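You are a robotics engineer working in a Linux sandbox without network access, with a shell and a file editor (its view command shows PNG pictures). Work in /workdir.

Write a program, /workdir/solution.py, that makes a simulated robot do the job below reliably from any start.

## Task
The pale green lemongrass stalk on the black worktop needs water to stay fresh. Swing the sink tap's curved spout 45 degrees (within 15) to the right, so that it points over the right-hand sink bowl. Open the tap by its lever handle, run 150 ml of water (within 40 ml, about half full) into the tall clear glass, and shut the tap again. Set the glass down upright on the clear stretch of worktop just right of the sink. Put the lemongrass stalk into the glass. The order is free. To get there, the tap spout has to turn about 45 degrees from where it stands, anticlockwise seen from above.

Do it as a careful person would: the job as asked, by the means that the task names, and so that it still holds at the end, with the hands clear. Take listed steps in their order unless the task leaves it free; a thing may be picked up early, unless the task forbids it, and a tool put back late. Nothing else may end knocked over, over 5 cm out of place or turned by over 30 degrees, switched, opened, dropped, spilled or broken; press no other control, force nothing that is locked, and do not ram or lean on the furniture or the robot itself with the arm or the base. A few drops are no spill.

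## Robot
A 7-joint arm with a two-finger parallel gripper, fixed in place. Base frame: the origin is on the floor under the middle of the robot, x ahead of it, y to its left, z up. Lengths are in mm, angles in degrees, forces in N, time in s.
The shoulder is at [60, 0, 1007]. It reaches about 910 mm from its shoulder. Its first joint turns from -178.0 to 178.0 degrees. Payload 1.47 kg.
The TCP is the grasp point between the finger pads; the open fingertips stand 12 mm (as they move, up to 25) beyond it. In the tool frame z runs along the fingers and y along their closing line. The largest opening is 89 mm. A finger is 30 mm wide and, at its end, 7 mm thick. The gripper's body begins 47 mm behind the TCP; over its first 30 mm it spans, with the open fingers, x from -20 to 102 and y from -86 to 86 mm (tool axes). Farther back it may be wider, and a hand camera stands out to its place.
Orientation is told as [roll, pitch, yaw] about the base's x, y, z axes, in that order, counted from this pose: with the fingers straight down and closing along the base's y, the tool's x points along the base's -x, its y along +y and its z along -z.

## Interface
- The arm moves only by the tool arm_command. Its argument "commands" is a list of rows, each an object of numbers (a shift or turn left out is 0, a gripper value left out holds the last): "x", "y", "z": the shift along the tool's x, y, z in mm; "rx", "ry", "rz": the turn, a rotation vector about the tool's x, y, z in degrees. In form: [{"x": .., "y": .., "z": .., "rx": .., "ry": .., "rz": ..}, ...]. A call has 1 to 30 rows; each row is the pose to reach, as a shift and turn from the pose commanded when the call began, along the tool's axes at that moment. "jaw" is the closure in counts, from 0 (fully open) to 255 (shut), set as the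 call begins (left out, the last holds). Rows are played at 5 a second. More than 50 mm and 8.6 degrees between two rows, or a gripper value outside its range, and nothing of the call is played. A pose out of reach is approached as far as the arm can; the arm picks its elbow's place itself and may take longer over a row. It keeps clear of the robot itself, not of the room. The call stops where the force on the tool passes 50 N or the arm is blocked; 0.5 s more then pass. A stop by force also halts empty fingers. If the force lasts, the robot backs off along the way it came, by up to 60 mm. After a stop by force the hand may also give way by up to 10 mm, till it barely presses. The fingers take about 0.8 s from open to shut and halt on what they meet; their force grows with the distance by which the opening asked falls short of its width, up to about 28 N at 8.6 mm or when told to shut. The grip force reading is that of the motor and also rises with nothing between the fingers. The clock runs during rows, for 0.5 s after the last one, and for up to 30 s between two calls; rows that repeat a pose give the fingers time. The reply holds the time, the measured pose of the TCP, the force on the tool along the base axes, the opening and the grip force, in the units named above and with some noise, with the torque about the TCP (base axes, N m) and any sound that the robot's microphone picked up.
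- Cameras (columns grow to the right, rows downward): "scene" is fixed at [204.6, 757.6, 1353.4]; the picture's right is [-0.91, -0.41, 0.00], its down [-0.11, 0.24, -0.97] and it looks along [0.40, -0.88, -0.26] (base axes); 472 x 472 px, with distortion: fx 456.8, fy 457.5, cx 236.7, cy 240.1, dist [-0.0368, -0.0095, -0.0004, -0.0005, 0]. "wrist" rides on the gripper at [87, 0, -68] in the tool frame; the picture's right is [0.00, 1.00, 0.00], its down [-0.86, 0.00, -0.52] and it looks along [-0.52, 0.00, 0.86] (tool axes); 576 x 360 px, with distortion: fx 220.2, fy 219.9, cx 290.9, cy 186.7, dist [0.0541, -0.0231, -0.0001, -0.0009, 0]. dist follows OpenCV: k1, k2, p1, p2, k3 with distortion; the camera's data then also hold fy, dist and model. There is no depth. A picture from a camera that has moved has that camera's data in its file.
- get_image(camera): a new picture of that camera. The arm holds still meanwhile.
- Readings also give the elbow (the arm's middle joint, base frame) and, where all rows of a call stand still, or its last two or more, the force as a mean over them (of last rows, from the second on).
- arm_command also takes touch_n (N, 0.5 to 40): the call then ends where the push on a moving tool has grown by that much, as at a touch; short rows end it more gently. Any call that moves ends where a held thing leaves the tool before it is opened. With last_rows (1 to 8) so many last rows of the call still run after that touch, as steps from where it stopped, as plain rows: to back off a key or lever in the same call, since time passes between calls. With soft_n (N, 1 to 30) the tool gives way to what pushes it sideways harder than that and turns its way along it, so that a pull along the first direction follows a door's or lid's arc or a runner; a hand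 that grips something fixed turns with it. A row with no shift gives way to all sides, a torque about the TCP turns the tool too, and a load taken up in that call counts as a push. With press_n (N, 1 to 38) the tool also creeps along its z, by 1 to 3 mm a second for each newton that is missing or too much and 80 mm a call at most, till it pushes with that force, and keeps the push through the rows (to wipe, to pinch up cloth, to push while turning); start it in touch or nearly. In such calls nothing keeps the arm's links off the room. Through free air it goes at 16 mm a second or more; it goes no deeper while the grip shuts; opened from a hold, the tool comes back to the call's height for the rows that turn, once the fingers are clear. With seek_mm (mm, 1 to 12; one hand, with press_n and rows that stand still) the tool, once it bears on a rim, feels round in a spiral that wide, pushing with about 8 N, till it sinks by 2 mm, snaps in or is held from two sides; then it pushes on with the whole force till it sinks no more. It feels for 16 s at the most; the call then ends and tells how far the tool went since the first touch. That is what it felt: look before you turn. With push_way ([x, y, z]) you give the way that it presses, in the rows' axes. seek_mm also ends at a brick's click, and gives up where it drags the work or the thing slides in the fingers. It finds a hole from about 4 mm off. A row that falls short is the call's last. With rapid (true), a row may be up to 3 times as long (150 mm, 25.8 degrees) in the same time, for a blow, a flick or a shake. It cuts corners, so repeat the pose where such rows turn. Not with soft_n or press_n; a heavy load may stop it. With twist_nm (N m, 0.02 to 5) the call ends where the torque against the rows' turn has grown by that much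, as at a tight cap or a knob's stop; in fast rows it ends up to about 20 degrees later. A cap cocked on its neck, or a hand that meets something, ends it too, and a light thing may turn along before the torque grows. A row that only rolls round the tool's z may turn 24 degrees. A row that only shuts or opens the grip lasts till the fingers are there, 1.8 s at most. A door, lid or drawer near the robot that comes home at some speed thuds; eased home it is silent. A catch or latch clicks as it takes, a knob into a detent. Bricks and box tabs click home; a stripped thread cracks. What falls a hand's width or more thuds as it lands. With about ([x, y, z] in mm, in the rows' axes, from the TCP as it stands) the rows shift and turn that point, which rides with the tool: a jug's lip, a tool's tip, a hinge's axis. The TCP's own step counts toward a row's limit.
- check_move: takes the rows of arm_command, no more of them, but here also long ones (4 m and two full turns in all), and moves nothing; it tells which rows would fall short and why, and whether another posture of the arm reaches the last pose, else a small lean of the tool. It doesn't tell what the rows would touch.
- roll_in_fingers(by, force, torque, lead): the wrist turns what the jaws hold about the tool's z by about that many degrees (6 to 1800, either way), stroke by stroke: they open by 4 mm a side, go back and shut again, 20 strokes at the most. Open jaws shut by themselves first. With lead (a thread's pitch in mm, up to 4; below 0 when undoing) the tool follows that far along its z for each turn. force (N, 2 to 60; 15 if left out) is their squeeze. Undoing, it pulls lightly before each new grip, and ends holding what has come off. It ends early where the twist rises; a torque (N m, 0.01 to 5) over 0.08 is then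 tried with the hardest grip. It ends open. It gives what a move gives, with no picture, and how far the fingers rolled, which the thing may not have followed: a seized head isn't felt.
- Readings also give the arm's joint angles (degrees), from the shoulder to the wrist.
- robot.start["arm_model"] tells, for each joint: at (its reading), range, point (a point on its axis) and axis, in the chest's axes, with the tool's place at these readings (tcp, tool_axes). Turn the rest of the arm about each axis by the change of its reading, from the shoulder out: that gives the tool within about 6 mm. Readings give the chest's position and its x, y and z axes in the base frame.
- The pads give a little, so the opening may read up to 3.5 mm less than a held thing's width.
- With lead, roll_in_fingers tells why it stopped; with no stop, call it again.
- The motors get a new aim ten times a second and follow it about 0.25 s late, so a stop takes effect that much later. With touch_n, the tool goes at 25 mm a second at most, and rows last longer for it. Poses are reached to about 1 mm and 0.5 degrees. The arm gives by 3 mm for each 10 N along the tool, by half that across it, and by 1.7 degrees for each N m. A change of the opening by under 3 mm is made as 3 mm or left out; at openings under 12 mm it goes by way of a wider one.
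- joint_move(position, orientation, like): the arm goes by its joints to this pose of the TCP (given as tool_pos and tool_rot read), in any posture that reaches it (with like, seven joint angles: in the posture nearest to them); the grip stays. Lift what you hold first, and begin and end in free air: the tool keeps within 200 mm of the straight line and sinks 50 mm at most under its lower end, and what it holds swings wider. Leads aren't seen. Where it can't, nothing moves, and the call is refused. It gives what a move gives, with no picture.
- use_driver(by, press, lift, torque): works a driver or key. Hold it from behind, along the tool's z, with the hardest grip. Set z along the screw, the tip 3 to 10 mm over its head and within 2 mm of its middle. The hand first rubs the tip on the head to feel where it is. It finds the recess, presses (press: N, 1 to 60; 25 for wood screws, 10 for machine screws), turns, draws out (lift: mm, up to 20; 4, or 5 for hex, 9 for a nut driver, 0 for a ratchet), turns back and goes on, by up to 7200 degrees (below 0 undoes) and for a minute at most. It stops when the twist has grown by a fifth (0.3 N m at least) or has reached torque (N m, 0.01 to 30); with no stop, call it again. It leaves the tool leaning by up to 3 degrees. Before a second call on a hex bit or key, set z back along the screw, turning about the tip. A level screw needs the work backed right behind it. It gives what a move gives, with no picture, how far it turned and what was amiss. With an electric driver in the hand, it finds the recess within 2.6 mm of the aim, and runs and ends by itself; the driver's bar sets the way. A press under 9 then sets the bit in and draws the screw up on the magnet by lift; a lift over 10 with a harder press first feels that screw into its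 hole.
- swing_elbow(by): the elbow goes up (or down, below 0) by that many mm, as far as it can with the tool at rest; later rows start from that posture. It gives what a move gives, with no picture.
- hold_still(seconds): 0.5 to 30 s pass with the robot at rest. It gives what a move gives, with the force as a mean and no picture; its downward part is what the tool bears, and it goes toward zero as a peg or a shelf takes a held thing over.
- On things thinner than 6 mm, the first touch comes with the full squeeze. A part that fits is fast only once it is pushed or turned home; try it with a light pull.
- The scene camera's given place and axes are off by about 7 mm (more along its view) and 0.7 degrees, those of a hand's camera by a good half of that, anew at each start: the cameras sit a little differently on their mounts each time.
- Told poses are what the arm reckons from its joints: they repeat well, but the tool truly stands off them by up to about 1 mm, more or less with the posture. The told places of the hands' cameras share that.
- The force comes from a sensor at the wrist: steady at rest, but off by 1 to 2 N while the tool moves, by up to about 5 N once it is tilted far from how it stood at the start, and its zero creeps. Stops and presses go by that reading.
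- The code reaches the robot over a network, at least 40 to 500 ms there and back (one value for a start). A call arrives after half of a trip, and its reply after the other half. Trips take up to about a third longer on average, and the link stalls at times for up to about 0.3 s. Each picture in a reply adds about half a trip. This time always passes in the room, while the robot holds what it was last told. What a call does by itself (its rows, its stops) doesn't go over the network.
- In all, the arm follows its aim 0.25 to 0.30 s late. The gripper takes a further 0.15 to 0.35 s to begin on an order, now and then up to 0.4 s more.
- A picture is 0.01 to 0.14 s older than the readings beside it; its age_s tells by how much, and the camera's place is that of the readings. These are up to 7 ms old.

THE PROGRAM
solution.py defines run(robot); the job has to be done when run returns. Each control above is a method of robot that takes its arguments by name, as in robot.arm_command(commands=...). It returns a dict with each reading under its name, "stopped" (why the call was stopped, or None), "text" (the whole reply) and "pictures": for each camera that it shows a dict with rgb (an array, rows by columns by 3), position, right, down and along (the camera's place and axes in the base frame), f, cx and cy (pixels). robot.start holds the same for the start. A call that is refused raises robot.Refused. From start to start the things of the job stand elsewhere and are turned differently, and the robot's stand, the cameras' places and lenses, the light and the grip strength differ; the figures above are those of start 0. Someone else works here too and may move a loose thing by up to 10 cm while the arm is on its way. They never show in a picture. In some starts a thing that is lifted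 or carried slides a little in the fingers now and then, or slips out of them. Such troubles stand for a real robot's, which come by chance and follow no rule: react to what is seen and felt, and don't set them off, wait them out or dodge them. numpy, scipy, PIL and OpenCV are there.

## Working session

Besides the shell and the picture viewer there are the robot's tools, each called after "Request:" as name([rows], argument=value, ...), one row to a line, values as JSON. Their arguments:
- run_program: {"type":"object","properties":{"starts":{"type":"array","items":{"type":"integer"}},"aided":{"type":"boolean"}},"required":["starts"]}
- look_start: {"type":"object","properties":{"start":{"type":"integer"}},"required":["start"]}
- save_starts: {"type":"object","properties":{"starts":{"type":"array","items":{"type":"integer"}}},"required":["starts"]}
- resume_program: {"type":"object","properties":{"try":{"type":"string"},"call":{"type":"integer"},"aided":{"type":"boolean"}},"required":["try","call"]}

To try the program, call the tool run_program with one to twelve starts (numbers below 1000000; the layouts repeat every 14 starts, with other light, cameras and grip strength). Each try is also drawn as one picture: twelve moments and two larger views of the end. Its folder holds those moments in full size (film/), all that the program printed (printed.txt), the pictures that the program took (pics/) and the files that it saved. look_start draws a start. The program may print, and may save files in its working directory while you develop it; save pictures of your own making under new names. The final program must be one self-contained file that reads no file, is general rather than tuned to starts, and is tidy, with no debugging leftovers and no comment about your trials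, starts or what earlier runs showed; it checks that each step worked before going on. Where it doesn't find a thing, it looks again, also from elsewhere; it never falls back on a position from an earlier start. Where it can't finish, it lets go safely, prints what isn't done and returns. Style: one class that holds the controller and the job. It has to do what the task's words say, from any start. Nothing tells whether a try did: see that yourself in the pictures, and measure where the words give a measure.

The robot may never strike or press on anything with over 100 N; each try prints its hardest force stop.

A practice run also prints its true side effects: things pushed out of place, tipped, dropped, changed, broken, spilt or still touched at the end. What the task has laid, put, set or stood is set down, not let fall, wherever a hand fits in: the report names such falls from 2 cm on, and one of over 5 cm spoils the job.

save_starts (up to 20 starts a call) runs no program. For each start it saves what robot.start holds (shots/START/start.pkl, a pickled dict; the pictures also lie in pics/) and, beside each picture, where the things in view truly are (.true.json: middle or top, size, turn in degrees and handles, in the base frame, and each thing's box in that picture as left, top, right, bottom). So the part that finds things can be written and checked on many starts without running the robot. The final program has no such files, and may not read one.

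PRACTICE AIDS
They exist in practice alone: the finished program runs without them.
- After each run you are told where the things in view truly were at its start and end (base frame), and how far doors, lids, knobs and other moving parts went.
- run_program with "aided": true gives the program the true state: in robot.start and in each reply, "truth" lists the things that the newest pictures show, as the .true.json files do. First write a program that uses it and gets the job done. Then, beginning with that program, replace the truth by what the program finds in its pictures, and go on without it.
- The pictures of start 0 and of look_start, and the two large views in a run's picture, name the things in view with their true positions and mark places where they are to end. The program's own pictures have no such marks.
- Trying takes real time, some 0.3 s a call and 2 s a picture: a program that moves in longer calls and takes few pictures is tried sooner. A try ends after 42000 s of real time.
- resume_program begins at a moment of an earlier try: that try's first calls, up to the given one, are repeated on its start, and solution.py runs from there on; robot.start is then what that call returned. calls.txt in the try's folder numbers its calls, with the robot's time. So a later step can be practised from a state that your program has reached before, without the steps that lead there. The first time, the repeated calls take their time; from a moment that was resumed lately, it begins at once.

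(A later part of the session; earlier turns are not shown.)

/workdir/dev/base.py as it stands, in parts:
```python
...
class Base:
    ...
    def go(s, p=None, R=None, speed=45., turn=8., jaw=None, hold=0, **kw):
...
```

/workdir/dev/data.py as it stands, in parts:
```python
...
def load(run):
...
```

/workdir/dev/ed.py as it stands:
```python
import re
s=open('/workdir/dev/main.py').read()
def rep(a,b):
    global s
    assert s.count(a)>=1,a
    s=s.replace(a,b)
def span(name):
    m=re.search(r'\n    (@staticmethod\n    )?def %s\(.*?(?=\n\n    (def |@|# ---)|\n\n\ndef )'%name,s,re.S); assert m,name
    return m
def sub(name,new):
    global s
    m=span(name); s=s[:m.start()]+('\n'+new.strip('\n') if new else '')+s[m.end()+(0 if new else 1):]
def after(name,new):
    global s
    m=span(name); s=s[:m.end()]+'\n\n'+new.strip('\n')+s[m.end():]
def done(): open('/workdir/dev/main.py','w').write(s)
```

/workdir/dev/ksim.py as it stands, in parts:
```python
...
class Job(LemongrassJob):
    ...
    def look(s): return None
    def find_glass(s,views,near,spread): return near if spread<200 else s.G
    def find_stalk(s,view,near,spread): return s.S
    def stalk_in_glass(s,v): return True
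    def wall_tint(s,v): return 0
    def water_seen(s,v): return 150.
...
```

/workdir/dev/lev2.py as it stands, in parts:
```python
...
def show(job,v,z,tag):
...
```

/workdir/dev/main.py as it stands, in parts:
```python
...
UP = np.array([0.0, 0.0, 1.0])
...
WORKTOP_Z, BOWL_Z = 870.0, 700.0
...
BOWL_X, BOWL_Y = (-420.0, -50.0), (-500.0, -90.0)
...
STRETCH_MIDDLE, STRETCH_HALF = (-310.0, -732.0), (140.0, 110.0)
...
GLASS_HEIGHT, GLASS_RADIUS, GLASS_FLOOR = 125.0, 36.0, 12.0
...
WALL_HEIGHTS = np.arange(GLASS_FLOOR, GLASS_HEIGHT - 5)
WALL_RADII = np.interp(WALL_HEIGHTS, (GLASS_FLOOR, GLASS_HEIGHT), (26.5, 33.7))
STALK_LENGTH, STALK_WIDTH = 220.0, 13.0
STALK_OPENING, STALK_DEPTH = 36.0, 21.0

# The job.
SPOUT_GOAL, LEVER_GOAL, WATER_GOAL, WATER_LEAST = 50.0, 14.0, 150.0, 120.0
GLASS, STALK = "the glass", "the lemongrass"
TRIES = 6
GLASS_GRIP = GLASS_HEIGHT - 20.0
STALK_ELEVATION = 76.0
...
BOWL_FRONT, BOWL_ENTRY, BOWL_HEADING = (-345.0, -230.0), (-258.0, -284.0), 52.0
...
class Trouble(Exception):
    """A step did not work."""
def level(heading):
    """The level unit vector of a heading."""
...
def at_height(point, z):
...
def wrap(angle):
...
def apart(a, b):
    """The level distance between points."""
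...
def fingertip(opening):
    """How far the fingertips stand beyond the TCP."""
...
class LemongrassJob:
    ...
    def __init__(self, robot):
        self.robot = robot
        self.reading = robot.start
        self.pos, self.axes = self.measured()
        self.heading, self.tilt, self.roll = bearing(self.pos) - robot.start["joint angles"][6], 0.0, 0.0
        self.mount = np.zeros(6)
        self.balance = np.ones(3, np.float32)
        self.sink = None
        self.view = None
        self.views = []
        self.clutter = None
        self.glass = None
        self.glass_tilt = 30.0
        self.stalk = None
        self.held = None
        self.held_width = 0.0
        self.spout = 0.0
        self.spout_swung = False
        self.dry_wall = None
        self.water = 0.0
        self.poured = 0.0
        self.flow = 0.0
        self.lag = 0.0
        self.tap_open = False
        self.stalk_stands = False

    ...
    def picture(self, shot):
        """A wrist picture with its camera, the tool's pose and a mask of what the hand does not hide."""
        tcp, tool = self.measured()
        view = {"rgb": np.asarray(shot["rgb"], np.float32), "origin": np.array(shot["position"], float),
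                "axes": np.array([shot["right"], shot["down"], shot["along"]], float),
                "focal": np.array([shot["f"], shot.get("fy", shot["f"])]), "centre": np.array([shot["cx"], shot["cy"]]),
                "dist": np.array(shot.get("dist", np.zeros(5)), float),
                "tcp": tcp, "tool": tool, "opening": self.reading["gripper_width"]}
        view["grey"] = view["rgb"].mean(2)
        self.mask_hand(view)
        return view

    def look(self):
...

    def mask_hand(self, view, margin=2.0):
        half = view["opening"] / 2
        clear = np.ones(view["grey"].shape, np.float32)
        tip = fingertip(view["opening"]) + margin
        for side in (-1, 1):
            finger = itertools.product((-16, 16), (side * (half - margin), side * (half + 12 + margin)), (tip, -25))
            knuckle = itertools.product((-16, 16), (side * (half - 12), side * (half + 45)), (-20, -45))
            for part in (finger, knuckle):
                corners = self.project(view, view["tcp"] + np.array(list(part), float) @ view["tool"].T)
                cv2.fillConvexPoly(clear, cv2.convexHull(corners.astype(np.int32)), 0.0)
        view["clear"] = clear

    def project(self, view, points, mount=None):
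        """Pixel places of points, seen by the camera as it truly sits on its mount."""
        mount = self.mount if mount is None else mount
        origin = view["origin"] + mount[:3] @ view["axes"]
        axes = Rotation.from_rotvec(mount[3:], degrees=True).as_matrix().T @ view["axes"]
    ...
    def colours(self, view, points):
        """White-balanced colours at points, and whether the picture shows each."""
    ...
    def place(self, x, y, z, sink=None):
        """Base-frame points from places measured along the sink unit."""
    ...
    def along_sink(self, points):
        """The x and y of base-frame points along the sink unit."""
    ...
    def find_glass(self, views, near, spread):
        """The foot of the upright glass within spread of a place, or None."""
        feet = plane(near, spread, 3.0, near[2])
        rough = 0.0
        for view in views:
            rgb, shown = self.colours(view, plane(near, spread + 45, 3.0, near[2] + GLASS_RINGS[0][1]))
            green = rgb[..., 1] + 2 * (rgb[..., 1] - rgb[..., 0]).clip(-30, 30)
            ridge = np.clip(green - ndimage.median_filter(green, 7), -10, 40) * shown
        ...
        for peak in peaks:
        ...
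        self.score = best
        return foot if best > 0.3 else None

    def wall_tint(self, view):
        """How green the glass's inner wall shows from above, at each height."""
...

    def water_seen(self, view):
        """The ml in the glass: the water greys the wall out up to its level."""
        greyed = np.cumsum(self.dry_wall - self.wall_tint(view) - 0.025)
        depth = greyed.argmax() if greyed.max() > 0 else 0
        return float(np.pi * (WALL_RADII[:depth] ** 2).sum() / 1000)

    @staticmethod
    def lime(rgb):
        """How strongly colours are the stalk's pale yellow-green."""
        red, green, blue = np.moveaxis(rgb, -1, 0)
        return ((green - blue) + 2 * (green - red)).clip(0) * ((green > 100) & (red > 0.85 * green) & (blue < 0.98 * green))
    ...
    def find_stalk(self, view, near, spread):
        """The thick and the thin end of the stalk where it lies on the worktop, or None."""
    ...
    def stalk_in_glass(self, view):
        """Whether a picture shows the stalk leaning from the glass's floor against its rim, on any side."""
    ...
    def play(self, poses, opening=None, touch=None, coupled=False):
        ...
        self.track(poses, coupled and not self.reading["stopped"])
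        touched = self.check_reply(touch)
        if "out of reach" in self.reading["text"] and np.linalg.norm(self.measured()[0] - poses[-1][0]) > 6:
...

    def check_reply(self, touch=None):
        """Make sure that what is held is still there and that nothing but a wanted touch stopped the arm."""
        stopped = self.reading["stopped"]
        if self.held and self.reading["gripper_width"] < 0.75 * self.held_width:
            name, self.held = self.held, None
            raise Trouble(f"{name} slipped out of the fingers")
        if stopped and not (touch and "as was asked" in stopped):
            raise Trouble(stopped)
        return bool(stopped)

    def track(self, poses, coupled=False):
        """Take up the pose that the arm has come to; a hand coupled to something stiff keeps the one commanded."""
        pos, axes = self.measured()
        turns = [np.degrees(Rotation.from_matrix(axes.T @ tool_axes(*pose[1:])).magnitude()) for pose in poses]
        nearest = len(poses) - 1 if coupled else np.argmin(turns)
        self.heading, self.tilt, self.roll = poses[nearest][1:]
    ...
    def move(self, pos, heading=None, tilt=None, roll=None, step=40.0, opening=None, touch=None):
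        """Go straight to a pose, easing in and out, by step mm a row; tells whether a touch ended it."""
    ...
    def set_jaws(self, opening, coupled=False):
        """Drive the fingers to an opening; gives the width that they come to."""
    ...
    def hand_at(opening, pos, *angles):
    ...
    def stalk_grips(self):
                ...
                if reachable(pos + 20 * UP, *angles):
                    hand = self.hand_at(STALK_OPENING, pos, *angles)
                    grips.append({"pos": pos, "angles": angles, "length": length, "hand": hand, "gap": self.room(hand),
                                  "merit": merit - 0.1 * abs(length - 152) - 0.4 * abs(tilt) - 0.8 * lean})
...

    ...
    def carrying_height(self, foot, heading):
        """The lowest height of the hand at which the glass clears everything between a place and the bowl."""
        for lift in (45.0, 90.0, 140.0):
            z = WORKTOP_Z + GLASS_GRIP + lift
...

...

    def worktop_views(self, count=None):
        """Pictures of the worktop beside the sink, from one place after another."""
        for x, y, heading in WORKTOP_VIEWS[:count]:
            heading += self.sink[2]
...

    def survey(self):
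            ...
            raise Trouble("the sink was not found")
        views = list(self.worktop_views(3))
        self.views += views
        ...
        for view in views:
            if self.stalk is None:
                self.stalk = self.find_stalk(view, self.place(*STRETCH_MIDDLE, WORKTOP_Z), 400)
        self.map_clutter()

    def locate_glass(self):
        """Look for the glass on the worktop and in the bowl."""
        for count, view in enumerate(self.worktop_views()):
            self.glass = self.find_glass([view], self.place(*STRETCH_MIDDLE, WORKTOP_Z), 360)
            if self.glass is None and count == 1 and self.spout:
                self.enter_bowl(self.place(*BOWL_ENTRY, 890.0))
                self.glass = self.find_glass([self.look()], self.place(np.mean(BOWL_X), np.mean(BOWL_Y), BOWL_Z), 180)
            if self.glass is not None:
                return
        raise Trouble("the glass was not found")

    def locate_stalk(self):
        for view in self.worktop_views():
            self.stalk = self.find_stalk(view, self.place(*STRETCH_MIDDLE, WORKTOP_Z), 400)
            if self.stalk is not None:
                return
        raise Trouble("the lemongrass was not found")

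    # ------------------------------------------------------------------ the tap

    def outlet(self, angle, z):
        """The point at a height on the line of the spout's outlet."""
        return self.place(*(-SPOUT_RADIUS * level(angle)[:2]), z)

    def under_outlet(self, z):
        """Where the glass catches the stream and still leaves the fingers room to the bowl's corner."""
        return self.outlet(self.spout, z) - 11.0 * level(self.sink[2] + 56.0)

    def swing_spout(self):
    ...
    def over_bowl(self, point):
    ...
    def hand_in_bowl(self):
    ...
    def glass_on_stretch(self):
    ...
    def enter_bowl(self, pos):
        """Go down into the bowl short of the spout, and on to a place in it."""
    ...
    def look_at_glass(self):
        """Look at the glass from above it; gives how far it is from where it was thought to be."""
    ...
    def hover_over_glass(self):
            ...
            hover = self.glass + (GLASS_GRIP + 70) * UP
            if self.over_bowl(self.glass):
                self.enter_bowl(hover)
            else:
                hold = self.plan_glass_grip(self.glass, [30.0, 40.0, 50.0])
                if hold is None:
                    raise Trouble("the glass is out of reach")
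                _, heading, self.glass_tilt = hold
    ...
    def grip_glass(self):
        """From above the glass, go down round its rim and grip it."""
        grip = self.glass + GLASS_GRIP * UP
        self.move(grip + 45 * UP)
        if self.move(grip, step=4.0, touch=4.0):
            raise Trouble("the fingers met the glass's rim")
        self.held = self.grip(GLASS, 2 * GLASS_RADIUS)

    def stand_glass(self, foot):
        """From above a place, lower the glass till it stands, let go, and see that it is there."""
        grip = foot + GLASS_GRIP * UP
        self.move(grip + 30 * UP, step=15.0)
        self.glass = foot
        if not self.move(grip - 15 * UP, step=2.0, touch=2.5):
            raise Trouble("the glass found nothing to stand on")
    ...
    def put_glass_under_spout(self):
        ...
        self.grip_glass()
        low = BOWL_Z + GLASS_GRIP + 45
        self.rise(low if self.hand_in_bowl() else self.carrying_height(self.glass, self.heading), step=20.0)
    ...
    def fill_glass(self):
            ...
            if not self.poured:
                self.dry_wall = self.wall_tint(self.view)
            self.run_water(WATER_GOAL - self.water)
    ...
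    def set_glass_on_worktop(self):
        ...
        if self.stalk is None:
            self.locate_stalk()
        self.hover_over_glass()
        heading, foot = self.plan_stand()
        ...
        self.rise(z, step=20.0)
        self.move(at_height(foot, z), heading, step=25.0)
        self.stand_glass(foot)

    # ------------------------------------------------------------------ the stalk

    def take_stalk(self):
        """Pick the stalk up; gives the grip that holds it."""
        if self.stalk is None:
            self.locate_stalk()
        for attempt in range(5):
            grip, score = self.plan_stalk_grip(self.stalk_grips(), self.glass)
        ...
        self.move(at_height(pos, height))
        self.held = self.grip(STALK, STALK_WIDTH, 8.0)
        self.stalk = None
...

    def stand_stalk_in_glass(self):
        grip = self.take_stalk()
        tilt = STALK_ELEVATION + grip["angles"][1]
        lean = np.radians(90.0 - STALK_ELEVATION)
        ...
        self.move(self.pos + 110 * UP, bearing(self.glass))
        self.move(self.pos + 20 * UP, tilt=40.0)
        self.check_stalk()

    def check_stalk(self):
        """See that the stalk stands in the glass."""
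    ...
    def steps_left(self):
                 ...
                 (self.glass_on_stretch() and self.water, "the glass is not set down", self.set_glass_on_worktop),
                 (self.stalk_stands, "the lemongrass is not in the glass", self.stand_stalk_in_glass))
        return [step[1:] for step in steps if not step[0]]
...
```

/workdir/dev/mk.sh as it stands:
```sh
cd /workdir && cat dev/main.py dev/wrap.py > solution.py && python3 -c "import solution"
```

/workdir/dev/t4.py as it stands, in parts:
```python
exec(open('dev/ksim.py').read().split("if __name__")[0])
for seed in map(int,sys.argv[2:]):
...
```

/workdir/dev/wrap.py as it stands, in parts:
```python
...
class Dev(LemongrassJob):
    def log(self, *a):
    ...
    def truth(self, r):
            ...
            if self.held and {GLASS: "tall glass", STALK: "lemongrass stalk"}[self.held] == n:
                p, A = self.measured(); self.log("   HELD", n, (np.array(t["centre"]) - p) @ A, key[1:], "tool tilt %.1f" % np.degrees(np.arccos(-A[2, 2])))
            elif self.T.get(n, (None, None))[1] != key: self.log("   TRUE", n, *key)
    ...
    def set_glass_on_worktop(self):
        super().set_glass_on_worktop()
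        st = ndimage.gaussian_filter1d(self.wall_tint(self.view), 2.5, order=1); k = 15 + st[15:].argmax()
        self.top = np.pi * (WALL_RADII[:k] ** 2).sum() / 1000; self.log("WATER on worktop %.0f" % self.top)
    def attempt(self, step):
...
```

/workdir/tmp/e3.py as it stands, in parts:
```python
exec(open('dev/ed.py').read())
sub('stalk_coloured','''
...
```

View /workdir/tmp/m.png

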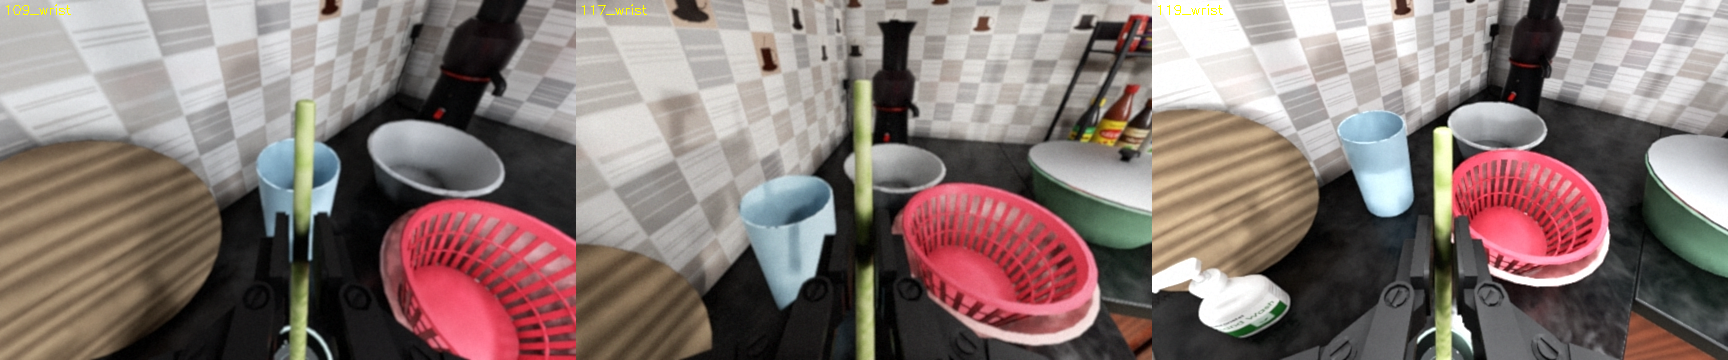

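```bash
cd /workdir && cat > tmp/e4.py <<'E'
exec(open('dev/ed.py').read())
rep('150.0, 120.0','150.0, 115.0')
rep('STALK_OPENING, STALK_DEPTH = 36.0, 21.0','STALK_OPENING, STALK_SQUEEZE, STALK_DEPTH = 36.0, 8.0, 21.0')
rep('GLASS_GRIP = GLASS_HEIGHT - 20.0','GLASS_GRIP, GLASS_SQUEEZE, GLASS_LIFT = GLASS_HEIGHT - 20.0, 55.0, 35.0')
sub('wall_tint','''
    def wall_colours(self, view):
        """The logarithm of the colours on the glass's inner wall as seen from above, by height and angle."""
        side = np.degrees(np.arctan2(*(self.glass - view["origin"])[1::-1]))
        wall = WALL_HEIGHTS[:, None, None] * UP + WALL_RADII[:, None, None] * level(side + np.linspace(-60, 60, 49))
        return np.log(self.colours(view, self.glass + wall)[0] + 12)
''')
sub('water_seen','''
    def water_seen(self, view):
        """The ml in the glass, by the highest level edge that the dry wall did not show."""
        change = self.wall_colours(view) - self.dry_wall
        change += 2 * (change - change.mean(-1, keepdims=True))
        edge = np.median(np.linalg.norm(ndimage.gaussian_filter(change, (2, 2, 0), order=(1, 0, 0)), axis=-1), axis=1)
        edge *= (WALL_HEIGHTS > 35) & (WALL_HEIGHTS < GLASS_HEIGHT - 8)
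        lines = np.flatnonzero((edge == ndimage.maximum_filter1d(edge, 5)) & (edge > max(0.016, 0.6 * edge.max())))
        return float(np.pi * (WALL_RADII[:lines.max(initial=0)] ** 2).sum() / 1000)
''')
rep('self.dry_wall = self.wall_tint(self.view)','self.dry_wall = self.wall_colours(self.view)')
rep('return foot if best > 0.3 else None','return foot if best > 0.4 else None')
sub('check_reply','''
    def check_reply(self, touch=None):
        """Make sure that what is held is still there and that nothing but a wanted touch stopped the arm."""
        stopped = self.reading["stopped"]
        if self.held and stopped and "left the tool" in stopped:
            self.reading = self.robot.hold_still(seconds=1.0)
        if self.held and self.reading["gripper_width"] < self.squeeze + 1.5:
            name, self.held = self.held, None
            if name == GLASS:
                self.glass = None
            raise Trouble(f"{name} slipped out of the fingers")
        if stopped and not (touch and "as was asked" in stopped):
            raise Trouble(stopped)
        return bool(stopped)
''')
rep('self.held_width = 0.0','self.squeeze = 0.0')
sub('grip','''
    def grip(self, name, width, squeeze=0.0):
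        """Close on a thing, as far as the opening squeeze, and make sure that it is there."""
        before, self.squeeze = self.reading["gripper_width"], squeeze
        if not max(0.75 * width, squeeze + 2) < self.set_jaws(squeeze, coupled=True) < width + 4:
            self.set_jaws(before)
            raise Trouble(f"{name} is not between the fingers")
        return name
''')
rep('self.grip(GLASS, 2 * GLASS_RADIUS)','self.grip(GLASS, 2 * GLASS_RADIUS, GLASS_SQUEEZE)')
rep('self.grip(STALK, STALK_WIDTH, 8.0)','self.grip(STALK, STALK_WIDTH, STALK_SQUEEZE)')
rep('for lift in (45.0, 90.0, 140.0):','for lift in (GLASS_LIFT, 90.0, 140.0):')
rep('BOWL_Z + GLASS_GRIP + 45','BOWL_Z + GLASS_GRIP + GLASS_LIFT')
rep('''                    hand = self.hand_at(STALK_OPENING, pos, *angles)
''','''                    hand = np.vstack([self.hand_at(STALK_OPENING, pos + lift * UP, *angles) for lift in (0, 45, 90)])
''')
sub('locate_glass','''
    def locate_glass(self):
        """Look for the glass under the hand, on the worktop and in the bowl."""
        def views():
            yield self.look()
            yield from self.worktop_views(0, 2)
            self.enter_bowl(self.place(*BOWL_ENTRY, 900.0))
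            yield self.look()
            yield from self.worktop_views(2)

        for view in views():
            if self.hand_in_bowl():
                self.glass = self.find_glass([view], self.place(np.mean(BOWL_X), np.mean(BOWL_Y), BOWL_Z), 180)
            else:
                self.glass = self.find_glass([view], self.place(*STRETCH_MIDDLE, WORKTOP_Z), 360)
            if self.glass is not None:
                return
        raise Trouble("the glass was not found standing")
''')
sub('locate_stalk','''
    def locate_stalk(self):
        """Look for the stalk, which may lie on the worktop or, seen from two places, stand in the glass."""
        sightings = 0
        for view in self.worktop_views():
            if self.glass_on_stretch():
                foot = self.find_glass([view], self.glass, 130)
                self.glass = self.glass if foot is None else foot
            if self.glass_on_stretch() and self.stalk_in_glass(view):
                sightings += 1
                self.stalk_stands = sightings == 2
            else:
                self.stalk = self.find_stalk(view, self.place(*STRETCH_MIDDLE, WORKTOP_Z), 400)
            if self.stalk_stands or self.stalk is not None:
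                return
        raise Trouble("the lemongrass was not found")
''')
sub('check_stalk','')
rep('''        self.check_stalk()
''','''        self.locate_stalk()
''')
rep('''        if self.stalk is None:
            self.locate_stalk()
        for attempt in range(5):''','''        for attempt in range(5):''')
rep('''    def stand_stalk_in_glass(self):
        grip = self.take_stalk()
''','''    def place_stalk(self):
        """Pick the stalk up, stand it in the glass, and see that it is there."""
        if self.stalk is None:
            self.locate_stalk()
        if not self.stalk_stands:
            self.stand_stalk_in_glass(self.take_stalk())
            self.locate_stalk()

    def stand_stalk_in_glass(self, grip):
        """Turn the held stalk nearly upright, lower it into the glass till it touches the floor, and let go."""
''')
rep('''        self.move(self.pos + 20 * UP, tilt=40.0)
        self.locate_stalk()
''','''        self.move(self.pos + 20 * UP, tilt=40.0)
''')
rep('"the lemongrass is not in the glass", self.stand_stalk_in_glass','"the lemongrass is not in the glass", self.place_stalk')
rep('def worktop_views(self, count=None):','def worktop_views(self, first=0, last=None):')
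rep('WORKTOP_VIEWS[:count]','WORKTOP_VIEWS[first:last]')
rep('self.worktop_views(3)','self.worktop_views(0, 3)')
rep('''        grip = self.glass + GLASS_GRIP * UP
        self.move(grip + 45 * UP)
        if self.move(grip, step=4.0, touch=4.0):''','''        self.move(self.glass + (GLASS_GRIP + 45) * UP)
        if self.look_at_glass() > 4:
            raise Trouble("the glass has moved")
        if self.move(self.glass + GLASS_GRIP * UP, step=4.0, touch=4.0):''')
rep('"""From above the glass, go down round its rim and grip it."""','"""From above the glass, look once more, go down round its rim and grip it."""')
rep('''        self.move(grip + 30 * UP, step=15.0)
        self.glass = foot
        if not self.move(grip - 15 * UP, step=2.0, touch=2.5):''','''        if np.linalg.norm(grip + GLASS_LIFT * UP - self.pos) > 3:
            self.move(grip + GLASS_LIFT * UP, step=15.0)
        self.glass = foot
        if not self.move(grip - 12 * UP, step=2.0, touch=2.5):''')
rep('''            if self.over_bowl(self.glass):
                self.enter_bowl(hover)
''','''            if self.over_bowl(self.glass):
                x, y = self.along_sink(self.glass)
                if not (BOWL_X[0] + 120 < x < BOWL_X[1] - 60 and BOWL_Y[0] + 110 < y < BOWL_Y[1] - 50):
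                    raise Trouble("the glass stands too close to the bowl's wall")
                self.enter_bowl(hover)
''')
rep('''        self.move(at_height(foot, z), heading, step=25.0)
        self.stand_glass(foot)

''','''        self.move(at_height(foot, z), heading, step=25.0)
        stalk = self.find_stalk(self.look(), foot, 240)
        if stalk is not None and apart(np.linspace(*stalk, 23), foot).min() < GLASS_RADIUS + 15:
            self.stalk = stalk
            raise Trouble("the lemongrass lies where the glass was to stand")
        self.stand_glass(foot)

''')
sub('mask_hand','''
    def mask_hand(self, view, margin=2.0):
        half, tip = view["opening"] / 2, fingertip(view["opening"]) + margin
        parts = []
        for side in (-1, 1):
            finger = itertools.product((-16, 16), (side * (half - margin), side * (half + 12 + margin)), (tip, -25))
            knuckle = itertools.product((-16, 16), (side * (half - 12), side * (half + 45)), (-20, -45))
            parts += [np.array(list(part), float) @ view["tool"].T for part in (finger, knuckle)]
        if self.held == GLASS:
            ring = (GLASS_RADIUS + margin) * level(np.arange(0.0, 360.0, 20.0))
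            parts.append(np.vstack([ring + (GLASS_HEIGHT - GLASS_GRIP) * UP, ring - GLASS_GRIP * UP]))
        view["clear"] = np.ones(view["grey"].shape, np.float32)
        for part in parts:
            corners = self.project(view, view["tcp"] + part)
            cv2.fillConvexPoly(view["clear"], cv2.convexHull(corners.astype(np.int32)), 0.0)
''')
done()
w=open('dev/wrap.py').read()
w=w.replace('''        st = ndimage.gaussian_filter1d(self.wall_tint(self.view), 2.5, order=1); k = 15 + st[15:].argmax()
''','''        c = self.wall_colours(self.view); c += 2 * (c - c.mean(-1, keepdims=True))
        st = np.median(np.linalg.norm(ndimage.gaussian_filter(c, (2, 2, 0), order=(1, 0, 0)), axis=-1), axis=1); k = 24 + st[24:-8].argmax()
''').replace("np.arccos(-A[2, 2])","np.arccos(min(1, -A[2, 2]))")
open('dev/wrap.py','w').write(w)
k=open('dev/ksim.py').read()
k=k.replace("def wall_tint(s,v)","def wall_colours(s,v)").replace("worktop_views(3)","worktop_views(0,3)").replace("def stalk_in_glass(s,v): return True","def stalk_in_glass(s,v): return hasattr(s,'depth')")
k=k.replace("return near if spread<200 else s.G","return near if spread<150 else s.G")
open('dev/ksim.py','w').write(k)
E
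python3 tmp/e4.py && sh dev/mk.sh && python3 dev/ksim.py 0 100; cat > tmp/a.py <<'E'
exec(open('dev/main.py').read())
import pickle
class J(LemongrassJob):
    def __init__(s): pass
    def wall_colours(s,v): return np.log(v[:,48:97]+12)
j=J();o=[]
for tag,w,a,b in pickle.load(open('tmp/lev.pkl','rb')):
    j.dry_wall=j.wall_colours(a); o.append((w,round(j.water_seen(b))))
print(sorted(o))
E
python3 tmp/a.py
```

```text
elbow [(15, 1122, 'pull_lever'), (55, 1122, 'pull_lever'), (93, 1122, 'pull_lever'), (17, 1123, 'pull_lever'), (50, 1123, 'pull_lever')]
j5 [(14, -79, 'grip_glass'), (21, -79, 'grip_glass'), (23, -79, 'grip_glass'), (27, -79, 'grip_glass'), (37, -79, 'grip_glass')]
j7 [(20, -167, 'Jtake_stalk'), (23, -167, 'take_stalk'), (30, -167, 'take_stalk'), (72, -167, 'take_stalk'), (98, -167, 'Jtake_stalk')]
j6 [(48, -81, 'stand_stalk_in_glass'), (31, -74, 'stand_stalk_in_glass'), (74, -73, 'stand_stalk_in_glass'), (28, -72, 'stand_stalk_in_glass'), (59, -71, 'stand_stalk_in_glass')]
j4 [(48, -162, 'stand_stalk_in_glass'), (79, -160, 'grip_glass'), (12, -159, 'Jrun_water'), (30, -159, 'Jrun_water'), (34, -159, 'Jrun_water')]
clut [(54, 4, 'take_stalk'), (28, 12, 'rise'), (8, 27, 'take_stalk'), (35, 28, 'take_stalk'), (31, 29, 'take_stalk')]
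cab [(57, 36, 'Jtake_stalk'), (60, 37, 'Jtake_stalk'), (54, 40, 'Jtake_stalk'), (98, 44, 'Jtake_stalk'), (93, 47, 'Jtake_stalk')]
spout [(0, 16, 'run_water'), (1, 16, 'run_water'), (2, 16, 'run_water'), (3, 16, 'run_water'), (4, 16, 'run_water')]
[(0, 0), (116, 118), (119, 113), (121, 124), (122, 118), (146, 149), (147, 175), (150, 141), (150, 141), (150, 141), (150, 146), (150, 149), (150, 149), (150, 152), (150, 155), (150, 164), (150, 170), (151, 149), (151, 173), (167, 164), (170, 188), (229, 241), (249, 257), (276, 291), (297, 277), (312, 56), (392, 58), (450, 284)]
```

Request:
run_program(starts=[16,8,18,19,20,21,22,23,24,25,26,27], aided=true)

```text
start 16: the program ran to its end; ended at 241 s after 111 calls; force stops 0; side effects: none; picture: runs/019_start16/film.png
truly, at the start (base frame, mm): tap spout middle [782.0, 212.0, 1142.0], turned to 0.0 degrees (shut 0.0, open 60.0); tall glass middle [598.0, -375.0, 933.0], turned 33.0 degrees; worktop beside the sink top [550.0, -520.0, 870.0], turned -90.0 degrees; lemongrass stalk middle [393.0, -469.0, 877.0], turned 66.0 degrees
truly, at the end (base frame, mm): tap spout middle [809.0, 153.0, 1142.0], turned to 48.8 degrees (shut 0.0, open 60.0); tall glass middle [553.0, -524.0, 933.0], turned -29.0 degrees; worktop beside the sink top [550.0, -520.0, 870.0], turned -90.0 degrees; lemongrass stalk middle [567.0, -539.0, 987.0], turned -46.0 degrees; soap dispenser pump middle [803.0, -451.0, 1028.0], slid to -0.0 (shut 0.0, open 13.0); red colander middle [550.0, -830.0, 943.0], turned -90.0 degrees; soap dispenser middle [800.0, -460.0, 938.0], turned -110.0 degrees; pink basin middle [550.0, -830.0, 926.0], turned -90.0 degrees; utensil holder middle [830.0, -760.0, 970.0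], turned -90.0 degrees; round board middle [935.0, -520.0, 1004.0], turned -90.0 degrees
truly, parts that move: tap spout turns from 0 (shut) to 60 (open) degrees: 0 at the start, -0.2 to 48.8 on the way, 48.8 at the end; soap dispenser pump slides from 0 (shut) to 13 (open) mm: -0 at the start, -0 to -0 on the way, -0 at the end; tap lever turns from 0 (shut) to 40 (open) degrees: 0 at the start, 0 to 14.8 on the way, 0 at the end
place_stalk: the lemongrass slipped out of the fingers
Done.
water 173 top 146 poured 150 depth 2.3 t 240.1

start 8: the program ran to its end; ended at 195 s after 105 calls; force stops 0; side effects: none; picture: runs/019_start8/film.png
truly, at the start (base frame, mm): tap spout middle [682.0, 262.0, 1142.0], turned to 0.0 degrees (shut 0.0, open 60.0); tall glass middle [450.0, -417.0, 933.0], turned -153.0 degrees; worktop beside the sink top [450.0, -470.0, 870.0], turned -90.0 degrees; lemongrass stalk middle [441.0, -588.0, 877.0], turned -175.0 degrees; soap dispenser pump middle [703.0, -401.0, 1028.0], slid to -0.0 (shut 0.0, open 13.0)
truly, at the end (base frame, mm): tap spout middle [709.0, 203.0, 1142.0], turned to 49.5 degrees (shut 0.0, open 60.0); tall glass middle [483.0, -420.0, 933.0], turned -159.0 degrees; worktop beside the sink top [450.0, -470.0, 870.0], turned -90.0 degrees; lemongrass stalk middle [499.0, -433.0, 987.0], turned 145.0 degrees; red colander middle [450.0, -780.0, 943.0], turned -90.0 degrees; pink basin middle [450.0, -780.0, 926.0], turned -90.0 degrees
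truly, parts that move: tap spout turns from 0 (shut) to 60 (open) degrees: 0 at the start, 0 to 49.5 on the way, 49.5 at the end; soap dispenser pump slides from 0 (shut) to 13 (open) mm: -0 at the start, -0 to -0 on the way, -0 at the end; tap lever turns from 0 (shut) to 40 (open) degrees: 0 at the start, 0 to 15 on the way, 0 at the end
Done.
water 143 top 146 poured 149 depth 3.9 t 194.5

start 18: the program ran to its end; ended at 201 s after 97 calls; force stops 0; side effects: none; picture: runs/019_start18/film.png
truly, at the start (base frame, mm): tap spout middle [732.0, 312.0, 1142.0], turned to 0.0 degrees (shut 0.0, open 60.0); tall glass middle [620.0, -521.0, 933.0], turned 12.0 degrees; worktop beside the sink top [500.0, -420.0, 870.0], turned -90.0 degrees; lemongrass stalk middle [359.0, -322.0, 877.0], turned -128.0 degrees
truly, at the end (base frame, mm): tap spout middle [759.0, 253.0, 1142.0], turned to 49.2 degrees (shut 0.0, open 60.0); tall glass middle [501.0, -419.0, 933.0], turned 25.0 degrees; worktop beside the sink top [500.0, -420.0, 870.0], turned -90.0 degrees; lemongrass stalk middle [516.0, -433.0, 987.0], turned -44.0 degrees; soap dispenser pump middle [753.0, -351.0, 1028.0], slid to -0.0 (shut 0.0, open 13.0); red colander middle [500.0, -730.0, 943.0], turned -90.0 degrees; pink basin middle [500.0, -730.0, 926.0], turned -90.0 degrees; soap dispenser middle [750.0, -360.0, 938.0], turned -110.0 degrees; utensil holder middle [780.0, -660.0, 970.0], turned -90.0 degrees; round board middle [885.0, -420.0, 1004.0], turned -90.0 degrees
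truly, parts that move: tap spout turns from 0 (shut) to 60 (open) degrees: 0 at the start, -0.2 to 49.2 on the way, 49.2 at the end; soap dispenser pump slides from 0 (shut) to 13 (open) mm: -0 at the start, -0 to -0 on the way, -0 at the end; tap lever turns from 0 (shut) to 40 (open) degrees: 0 at the start, 0 to 14.8 on the way, 0.1 at the end
Done.
water 149 top 146 poured 148 depth -0.3 t 200.3

start 19: the program ran to its end; ended at 220 s after 97 calls; force stops 0; side effects: none; picture: runs/019_start19/film.png
truly, at the start (base frame, mm): tap spout middle [732.0, 212.0, 1142.0], turned to 0.0 degrees (shut 0.0, open 60.0); tall glass middle [352.0, -625.0, 933.0], turned 19.0 degrees; worktop beside the sink top [500.0, -520.0, 870.0], turned -90.0 degrees; lemongrass stalk middle [518.0, -537.0, 877.0], turned -169.0 degrees
truly, at the end (base frame, mm): tap spout middle [759.0, 153.0, 1142.0], turned to 48.9 degrees (shut 0.0, open 60.0); tall glass middle [567.0, -595.0, 933.0], turned 56.0 degrees; worktop beside the sink top [500.0, -520.0, 870.0], turned -90.0 degrees; lemongrass stalk middle [582.0, -609.0, 987.0], turned -48.0 degrees; soap dispenser pump middle [753.0, -451.0, 1028.0], slid to -0.0 (shut 0.0, open 13.0); red colander middle [500.0, -830.0, 943.0], turned -90.0 degrees; pink basin middle [500.0, -830.0, 926.0], turned -90.0 degrees; soap dispenser middle [750.0, -460.0, 938.0], turned -110.0 degrees; utensil holder middle [780.0, -760.0, 970.0], turned -90.0 degrees; round board middle [885.0, -520.0, 1004.0], turned -90.0 degrees
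truly, parts that move: tap spout turns from 0 (shut) to 60 (open) degrees: 0 at the start, -0.1 to 48.9 on the way, 48.9 at the end; soap dispenser pump slides from 0 (shut) to 13 (open) mm: -0 at the start, -0 to -0 on the way, -0 at the end; tap lever turns from 0 (shut) to 40 (open) degrees: 0 at the start, 0 to 15.7 on the way, 0.1 at the end
Done.
water 178 top 155 poured 152 depth 1.6 t 219.0

start 20: the program ran to its end; ended at 239 s after 105 calls; force stops 0; side effects: none; picture: runs/019_start20/film.png
truly, at the start (base frame, mm): tap spout middle [732.0, 312.0, 1142.0], turned to 0.0 degrees (shut 0.0, open 60.0); tall glass middle [651.0, -507.0, 933.0], turned 40.0 degrees; worktop beside the sink top [500.0, -420.0, 870.0], turned -90.0 degrees; lemongrass stalk middle [440.0, -446.0, 877.0], turned 155.0 degrees
truly, at the end (base frame, mm): tap spout middle [759.0, 253.0, 1142.0], turned to 49.1 degrees (shut 0.0, open 60.0); tall glass middle [532.0, -397.0, 933.0], turned 11.0 degrees; worktop beside the sink top [500.0, -420.0, 870.0], turned -90.0 degrees; lemongrass stalk middle [550.0, -409.0, 987.0], turned -37.0 degrees; soap dispenser pump middle [753.0, -351.0, 1028.0], slid to -0.0 (shut 0.0, open 13.0); red colander middle [500.0, -730.0, 943.0], turned -90.0 degrees; pink basin middle [500.0, -730.0, 926.0], turned -90.0 degrees; soap dispenser middle [750.0, -360.0, 938.0], turned -110.0 degrees; utensil holder middle [780.0, -660.0, 970.0], turned -90.0 degrees; round board middle [885.0, -420.0, 1004.0], turned -90.0 degrees
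truly, parts that move: tap spout turns from 0 (shut) to 60 (open) degrees: 0 at the start, -0.1 to 49.2 on the way, 49.1 at the end; soap dispenser pump slides from 0 (shut) to 13 (open) mm: -0 at the start, -0 to -0 on the way, -0 at the end; tap lever turns from 0 (shut) to 40 (open) degrees: 0 at the start, 0 to 15 on the way, 0.3 at the end
place_stalk: the fingers came down on something
Done.
water 149 top 146 poured 149 depth 1.6 t 238.0

start 21: the program ran to its end; ended at 204 s after 98 calls; force stops 0; side effects: none; picture: runs/019_start21/film.png
truly, at the start (base frame, mm): tap spout middle [782.0, 262.0, 1142.0], turned to 0.0 degrees (shut 0.0, open 60.0); tall glass middle [619.0, -337.0, 933.0], turned 129.0 degrees; worktop beside the sink top [550.0, -470.0, 870.0], turned -90.0 degrees; lemongrass stalk middle [413.0, -445.0, 877.0], turned 8.0 degrees
truly, at the end (base frame, mm): tap spout middle [810.0, 202.0, 1142.0], turned to 49.9 degrees (shut 0.0, open 60.0); tall glass middle [549.0, -523.0, 933.0], turned 113.0 degrees; worktop beside the sink top [550.0, -470.0, 870.0], turned -90.0 degrees; lemongrass stalk middle [561.0, -539.0, 987.0], turned -49.0 degrees; soap dispenser pump middle [803.0, -401.0, 1028.0], slid to -0.0 (shut 0.0, open 13.0); red colander middle [550.0, -780.0, 943.0], turned -90.0 degrees; pink basin middle [550.0, -780.0, 926.0], turned -90.0 degrees; soap dispenser middle [800.0, -410.0, 938.0], turned -110.0 degrees; utensil holder middle [830.0, -710.0, 970.0], turned -90.0 degrees; round board middle [935.0, -470.0, 1004.0], turned -90.0 degrees
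truly, parts that move: tap spout turns from 0 (shut) to 60 (open) degrees: 0 at the start, 0 to 49.9 on the way, 49.9 at the end; soap dispenser pump slides from 0 (shut) to 13 (open) mm: -0 at the start, -0 to -0 on the way, -0 at the end; tap lever turns from 0 (shut) to 40 (open) degrees: 0 at the start, 0 to 15.2 on the way, 0 at the end
Done.
water 178 top 161 poured 151 depth 0.5 t 203.8

start 22: the program ran to its end; ended at 198 s after 104 calls; force stops 0; side effects: none; picture: runs/019_start22/film.png
truly, at the start (base frame, mm): tap spout middle [682.0, 262.0, 1142.0], turned to 0.0 degrees (shut 0.0, open 60.0); tall glass middle [450.0, -417.0, 933.0], turned -153.0 degrees; worktop beside the sink top [450.0, -470.0, 870.0], turned -90.0 degrees; lemongrass stalk middle [441.0, -588.0, 877.0], turned -175.0 degrees
truly, at the end (base frame, mm): tap spout middle [709.0, 203.0, 1142.0], turned to 49.1 degrees (shut 0.0, open 60.0); tall glass middle [484.0, -420.0, 933.0], turned -153.0 degrees; worktop beside the sink top [450.0, -470.0, 870.0], turned -90.0 degrees; lemongrass stalk middle [498.0, -435.0, 987.0], turned 136.0 degrees; soap dispenser pump middle [703.0, -401.0, 1028.0], slid to -0.0 (shut 0.0, open 13.0); red colander middle [450.0, -780.0, 943.0], turned -90.0 degrees; pink basin middle [450.0, -780.0, 926.0], turned -90.0 degrees; soap dispenser middle [700.0, -410.0, 938.0], turned -110.0 degrees; utensil holder middle [730.0, -710.0, 970.0], turned -90.0 degrees; round board middle [835.0, -470.0, 1004.0], turned -90.0 degrees
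truly, parts that move: tap spout turns from 0 (shut) to 60 (open) degrees: 0 at the start, -0.3 to 49.1 on the way, 49.1 at the end; tap lever turns from 0 (shut) to 40 (open) degrees: 0 at the start, 0 to 15 on the way, 0 at the end; soap dispenser pump slides from 0 (shut) to 13 (open) mm: -0 at the start, -0 to -0 on the way, -0 at the end
fill_glass: stopped in row 9: the arm was blocked (arm near the robot's body); the commanded pose is now the measured one
Done.
water 167 top 158 poured 150 depth 4.8 t 198.2

start 23: the program ran to its end; ended at 189 s after 96 calls; force stops 0; side effects: none; picture: runs/019_start23/film.png
truly, at the start (base frame, mm): tap spout middle [732.0, 212.0, 1142.0], turned to 0.0 degrees (shut 0.0, open 60.0); tall glass middle [471.0, -415.0, 933.0], turned -75.0 degrees; lemongrass stalk middle [327.0, -580.0, 877.0], turned -97.0 degrees
truly, at the end (base frame, mm): tap spout middle [758.0, 154.0, 1142.0], turned to 48.3 degrees (shut 0.0, open 60.0); tall glass middle [500.0, -517.0, 933.0], turned -77.0 degrees; lemongrass stalk middle [513.0, -532.0, 987.0], turned -50.0 degrees; soap dispenser pump middle [753.0, -451.0, 1028.0], slid to -0.0 (shut 0.0, open 13.0); red colander middle [500.0, -830.0, 943.0], turned -90.0 degrees; pink basin middle [500.0, -830.0, 926.0], turned -90.0 degrees; soap dispenser middle [750.0, -460.0, 938.0], turned -110.0 degrees; utensil holder middle [780.0, -760.0, 970.0], turned -90.0 degrees; round board middle [885.0, -520.0, 1004.0], turned -90.0 degrees
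truly, parts that move: tap spout turns from 0 (shut) to 60 (open) degrees: 0 at the start, -0.4 to 48.4 on the way, 48.3 at the end; soap dispenser pump slides from 0 (shut) to 13 (open) mm: -0 at the start, -0 to -0 on the way, -0 at the end; tap lever turns from 0 (shut) to 40 (open) degrees: 0 at the start, 0 to 14.8 on the way, 0.1 at the end
Done.
water 155 top 146 poured 150 depth -0.4 t 189.0

start 24: the program ran to its end; ended at 144 s after 69 calls; force stops 0; side effects: tall glass is still touched; picture: runs/019_start24/film.png
truly, at the start (base frame, mm): tap spout middle [732.0, 212.0, 1142.0], turned to 0.0 degrees (shut 0.0, open 60.0); tall glass middle [536.0, -426.0, 933.0], turned -138.0 degrees; worktop beside the sink top [500.0, -520.0, 870.0], turned -90.0 degrees; lemongrass stalk middle [363.0, -639.0, 877.0], turned 172.0 degrees
truly, at the end (base frame, mm): tap spout middle [758.0, 154.0, 1142.0], turned to 48.2 degrees (shut 0.0, open 60.0); tall glass middle [535.0, -557.0, 1147.0], turned -116.0 degrees; worktop beside the sink top [500.0, -520.0, 870.0], turned -90.0 degrees; lemongrass stalk middle [363.0, -639.0, 877.0], turned 172.0 degrees; soap dispenser pump middle [753.0, -451.0, 1028.0], slid to -0.0 (shut 0.0, open 13.0); soap dispenser middle [750.0, -460.0, 938.0], turned -110.0 degrees; red colander middle [500.0, -830.0, 943.0], turned -90.0 degrees; pink basin middle [500.0, -830.0, 926.0], turned -90.0 degrees; round board middle [885.0, -520.0, 1004.0], turned -90.0 degrees; utensil holder middle [780.0, -760.0, 970.0], turned -90.0 degrees
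truly, parts that move: tap spout turns from 0 (shut) to 60 (open) degrees: 0 at the start, -0.7 to 48.2 on the way, 48.2 at the end; soap dispenser pump slides from 0 (shut) to 13 (open) mm: -0 at the start, -0 to -0 on the way, -0 at the end; tap lever turns from 0 (shut) to 40 (open) degrees: 0 at the start, 0 to 15.2 on the way, 0 at the end
set_glass_on_worktop: a pose was out of reach
let_go: a pose was out of reach
let_go: a pose was out of reach
let_go: a pose was out of reach
Not done: the glass is not set down; the lemongrass is not in the glass
water 146 top -1 poured 148 depth 99.0 t 144.3

start 25: the program ran to its end; ended at 196 s after 99 calls; force stops 0; side effects: none; picture: runs/019_start25/film.png
truly, at the start (base frame, mm): tap spout middle [732.0, 212.0, 1142.0], turned to 0.0 degrees (shut 0.0, open 60.0); tall glass middle [662.0, -395.0, 933.0], turned -1.0 degrees; worktop beside the sink top [500.0, -520.0, 870.0], turned -90.0 degrees; lemongrass stalk middle [425.0, -576.0, 877.0], turned 10.0 degrees
truly, at the end (base frame, mm): tap spout middle [758.0, 154.0, 1142.0], turned to 47.7 degrees (shut 0.0, open 60.0); tall glass middle [563.0, -445.0, 933.0], turned -10.0 degrees; worktop beside the sink top [500.0, -520.0, 870.0], turned -90.0 degrees; lemongrass stalk middle [576.0, -462.0, 987.0], turned -55.0 degrees; red colander middle [500.0, -830.0, 943.0], turned -90.0 degrees; pink basin middle [500.0, -830.0, 926.0], turned -90.0 degrees
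truly, parts that move: tap spout turns from 0 (shut) to 60 (open) degrees: 0 at the start, -0.8 to 47.7 on the way, 47.7 at the end; soap dispenser pump slides from 0 (shut) to 13 (open) mm: -0 at the start, -0 to -0 on the way, -0 at the end; tap lever turns from 0 (shut) to 40 (open) degrees: 0 at the start, 0 to 15.3 on the way, 0.2 at the end
Done.
water 152 top 170 poured 152 depth 0.9 t 195.8

start 26: the program ran to its end; ended at 196 s after 96 calls; force stops 0; side effects: none; picture: runs/019_start26/film.png
truly, at the start (base frame, mm): tap spout middle [682.0, 212.0, 1142.0], turned to 0.0 degrees (shut 0.0, open 60.0); tall glass middle [594.0, -554.0, 933.0], turned -7.0 degrees; worktop beside the sink top [450.0, -520.0, 870.0], turned -90.0 degrees; lemongrass stalk middle [402.0, -574.0, 877.0], turned 31.0 degrees
truly, at the end (base frame, mm): tap spout middle [709.0, 153.0, 1142.0], turned to 49.4 degrees (shut 0.0, open 60.0); tall glass middle [548.0, -595.0, 933.0], turned -33.0 degrees; worktop beside the sink top [450.0, -520.0, 870.0], turned -90.0 degrees; lemongrass stalk middle [564.0, -609.0, 987.0], turned -44.0 degrees; soap dispenser pump middle [703.0, -451.0, 1028.0], slid to -0.0 (shut 0.0, open 13.0); red colander middle [450.0, -830.0, 943.0], turned -90.0 degrees; pink basin middle [450.0, -830.0, 926.0], turned -90.0 degrees; soap dispenser middle [700.0, -460.0, 938.0], turned -110.0 degrees; utensil holder middle [730.0, -760.0, 970.0], turned -90.0 degrees; round board middle [835.0, -520.0, 1004.0], turned -90.0 degrees
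truly, parts that move: tap spout turns from 0 (shut) to 60 (open) degrees: 0 at the start, -0.4 to 49.4 on the way, 49.4 at the end; tap lever turns from 0 (shut) to 40 (open) degrees: 0 at the start, 0 to 15.3 on the way, 0.1 at the end; soap dispenser pump slides from 0 (shut) to 13 (open) mm: -0 at the start, -0 to -0 on the way, -0 at the end
Done.
water 152 top 152 poured 153 depth 0.8 t 195.8

start 27: the program ran to its end; ended at 214 s after 99 calls; force stops 0; side effects: none; picture: runs/019_start27/film.png
truly, at the start (base frame, mm): tap spout middle [732.0, 262.0, 1142.0], turned to 0.0 degrees (shut 0.0, open 60.0); tall glass middle [566.0, -563.0, 933.0], turned 79.0 degrees; worktop beside the sink top [500.0, -470.0, 870.0], turned -90.0 degrees; lemongrass stalk middle [478.0, -353.0, 878.0], turned -56.0 degrees
truly, at the end (base frame, mm): tap spout middle [758.0, 204.0, 1142.0], turned to 48.2 degrees (shut 0.0, open 60.0); tall glass middle [468.0, -518.0, 933.0], turned 55.0 degrees; worktop beside the sink top [500.0, -470.0, 870.0], turned -90.0 degrees; lemongrass stalk middle [483.0, -533.0, 987.0], turned -47.0 degrees; soap dispenser pump middle [753.0, -401.0, 1028.0], slid to -0.0 (shut 0.0, open 13.0); red colander middle [500.0, -780.0, 943.0], turned -90.0 degrees; pink basin middle [500.0, -780.0, 926.0], turned -90.0 degrees; soap dispenser middle [750.0, -410.0, 938.0], turned -110.0 degrees; utensil holder middle [780.0, -710.0, 970.0], turned -90.0 degrees; round board middle [885.0, -470.0, 1004.0], turned -90.0 degrees
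truly, parts that move: tap spout turns from 0 (shut) to 60 (open) degrees: 0 at the start, -0.7 to 48.2 on the way, 48.2 at the end; soap dispenser pump slides from 0 (shut) to 13 (open) mm: -0 at the start, -0 to -0 on the way, -0 at the end; tap lever turns from 0 (shut) to 40 (open) degrees: 0 at the start, 0 to 15.4 on the way, 0 at the end
Done.
water 149 top 158 poured 152 depth -2.5 t 213.0
```

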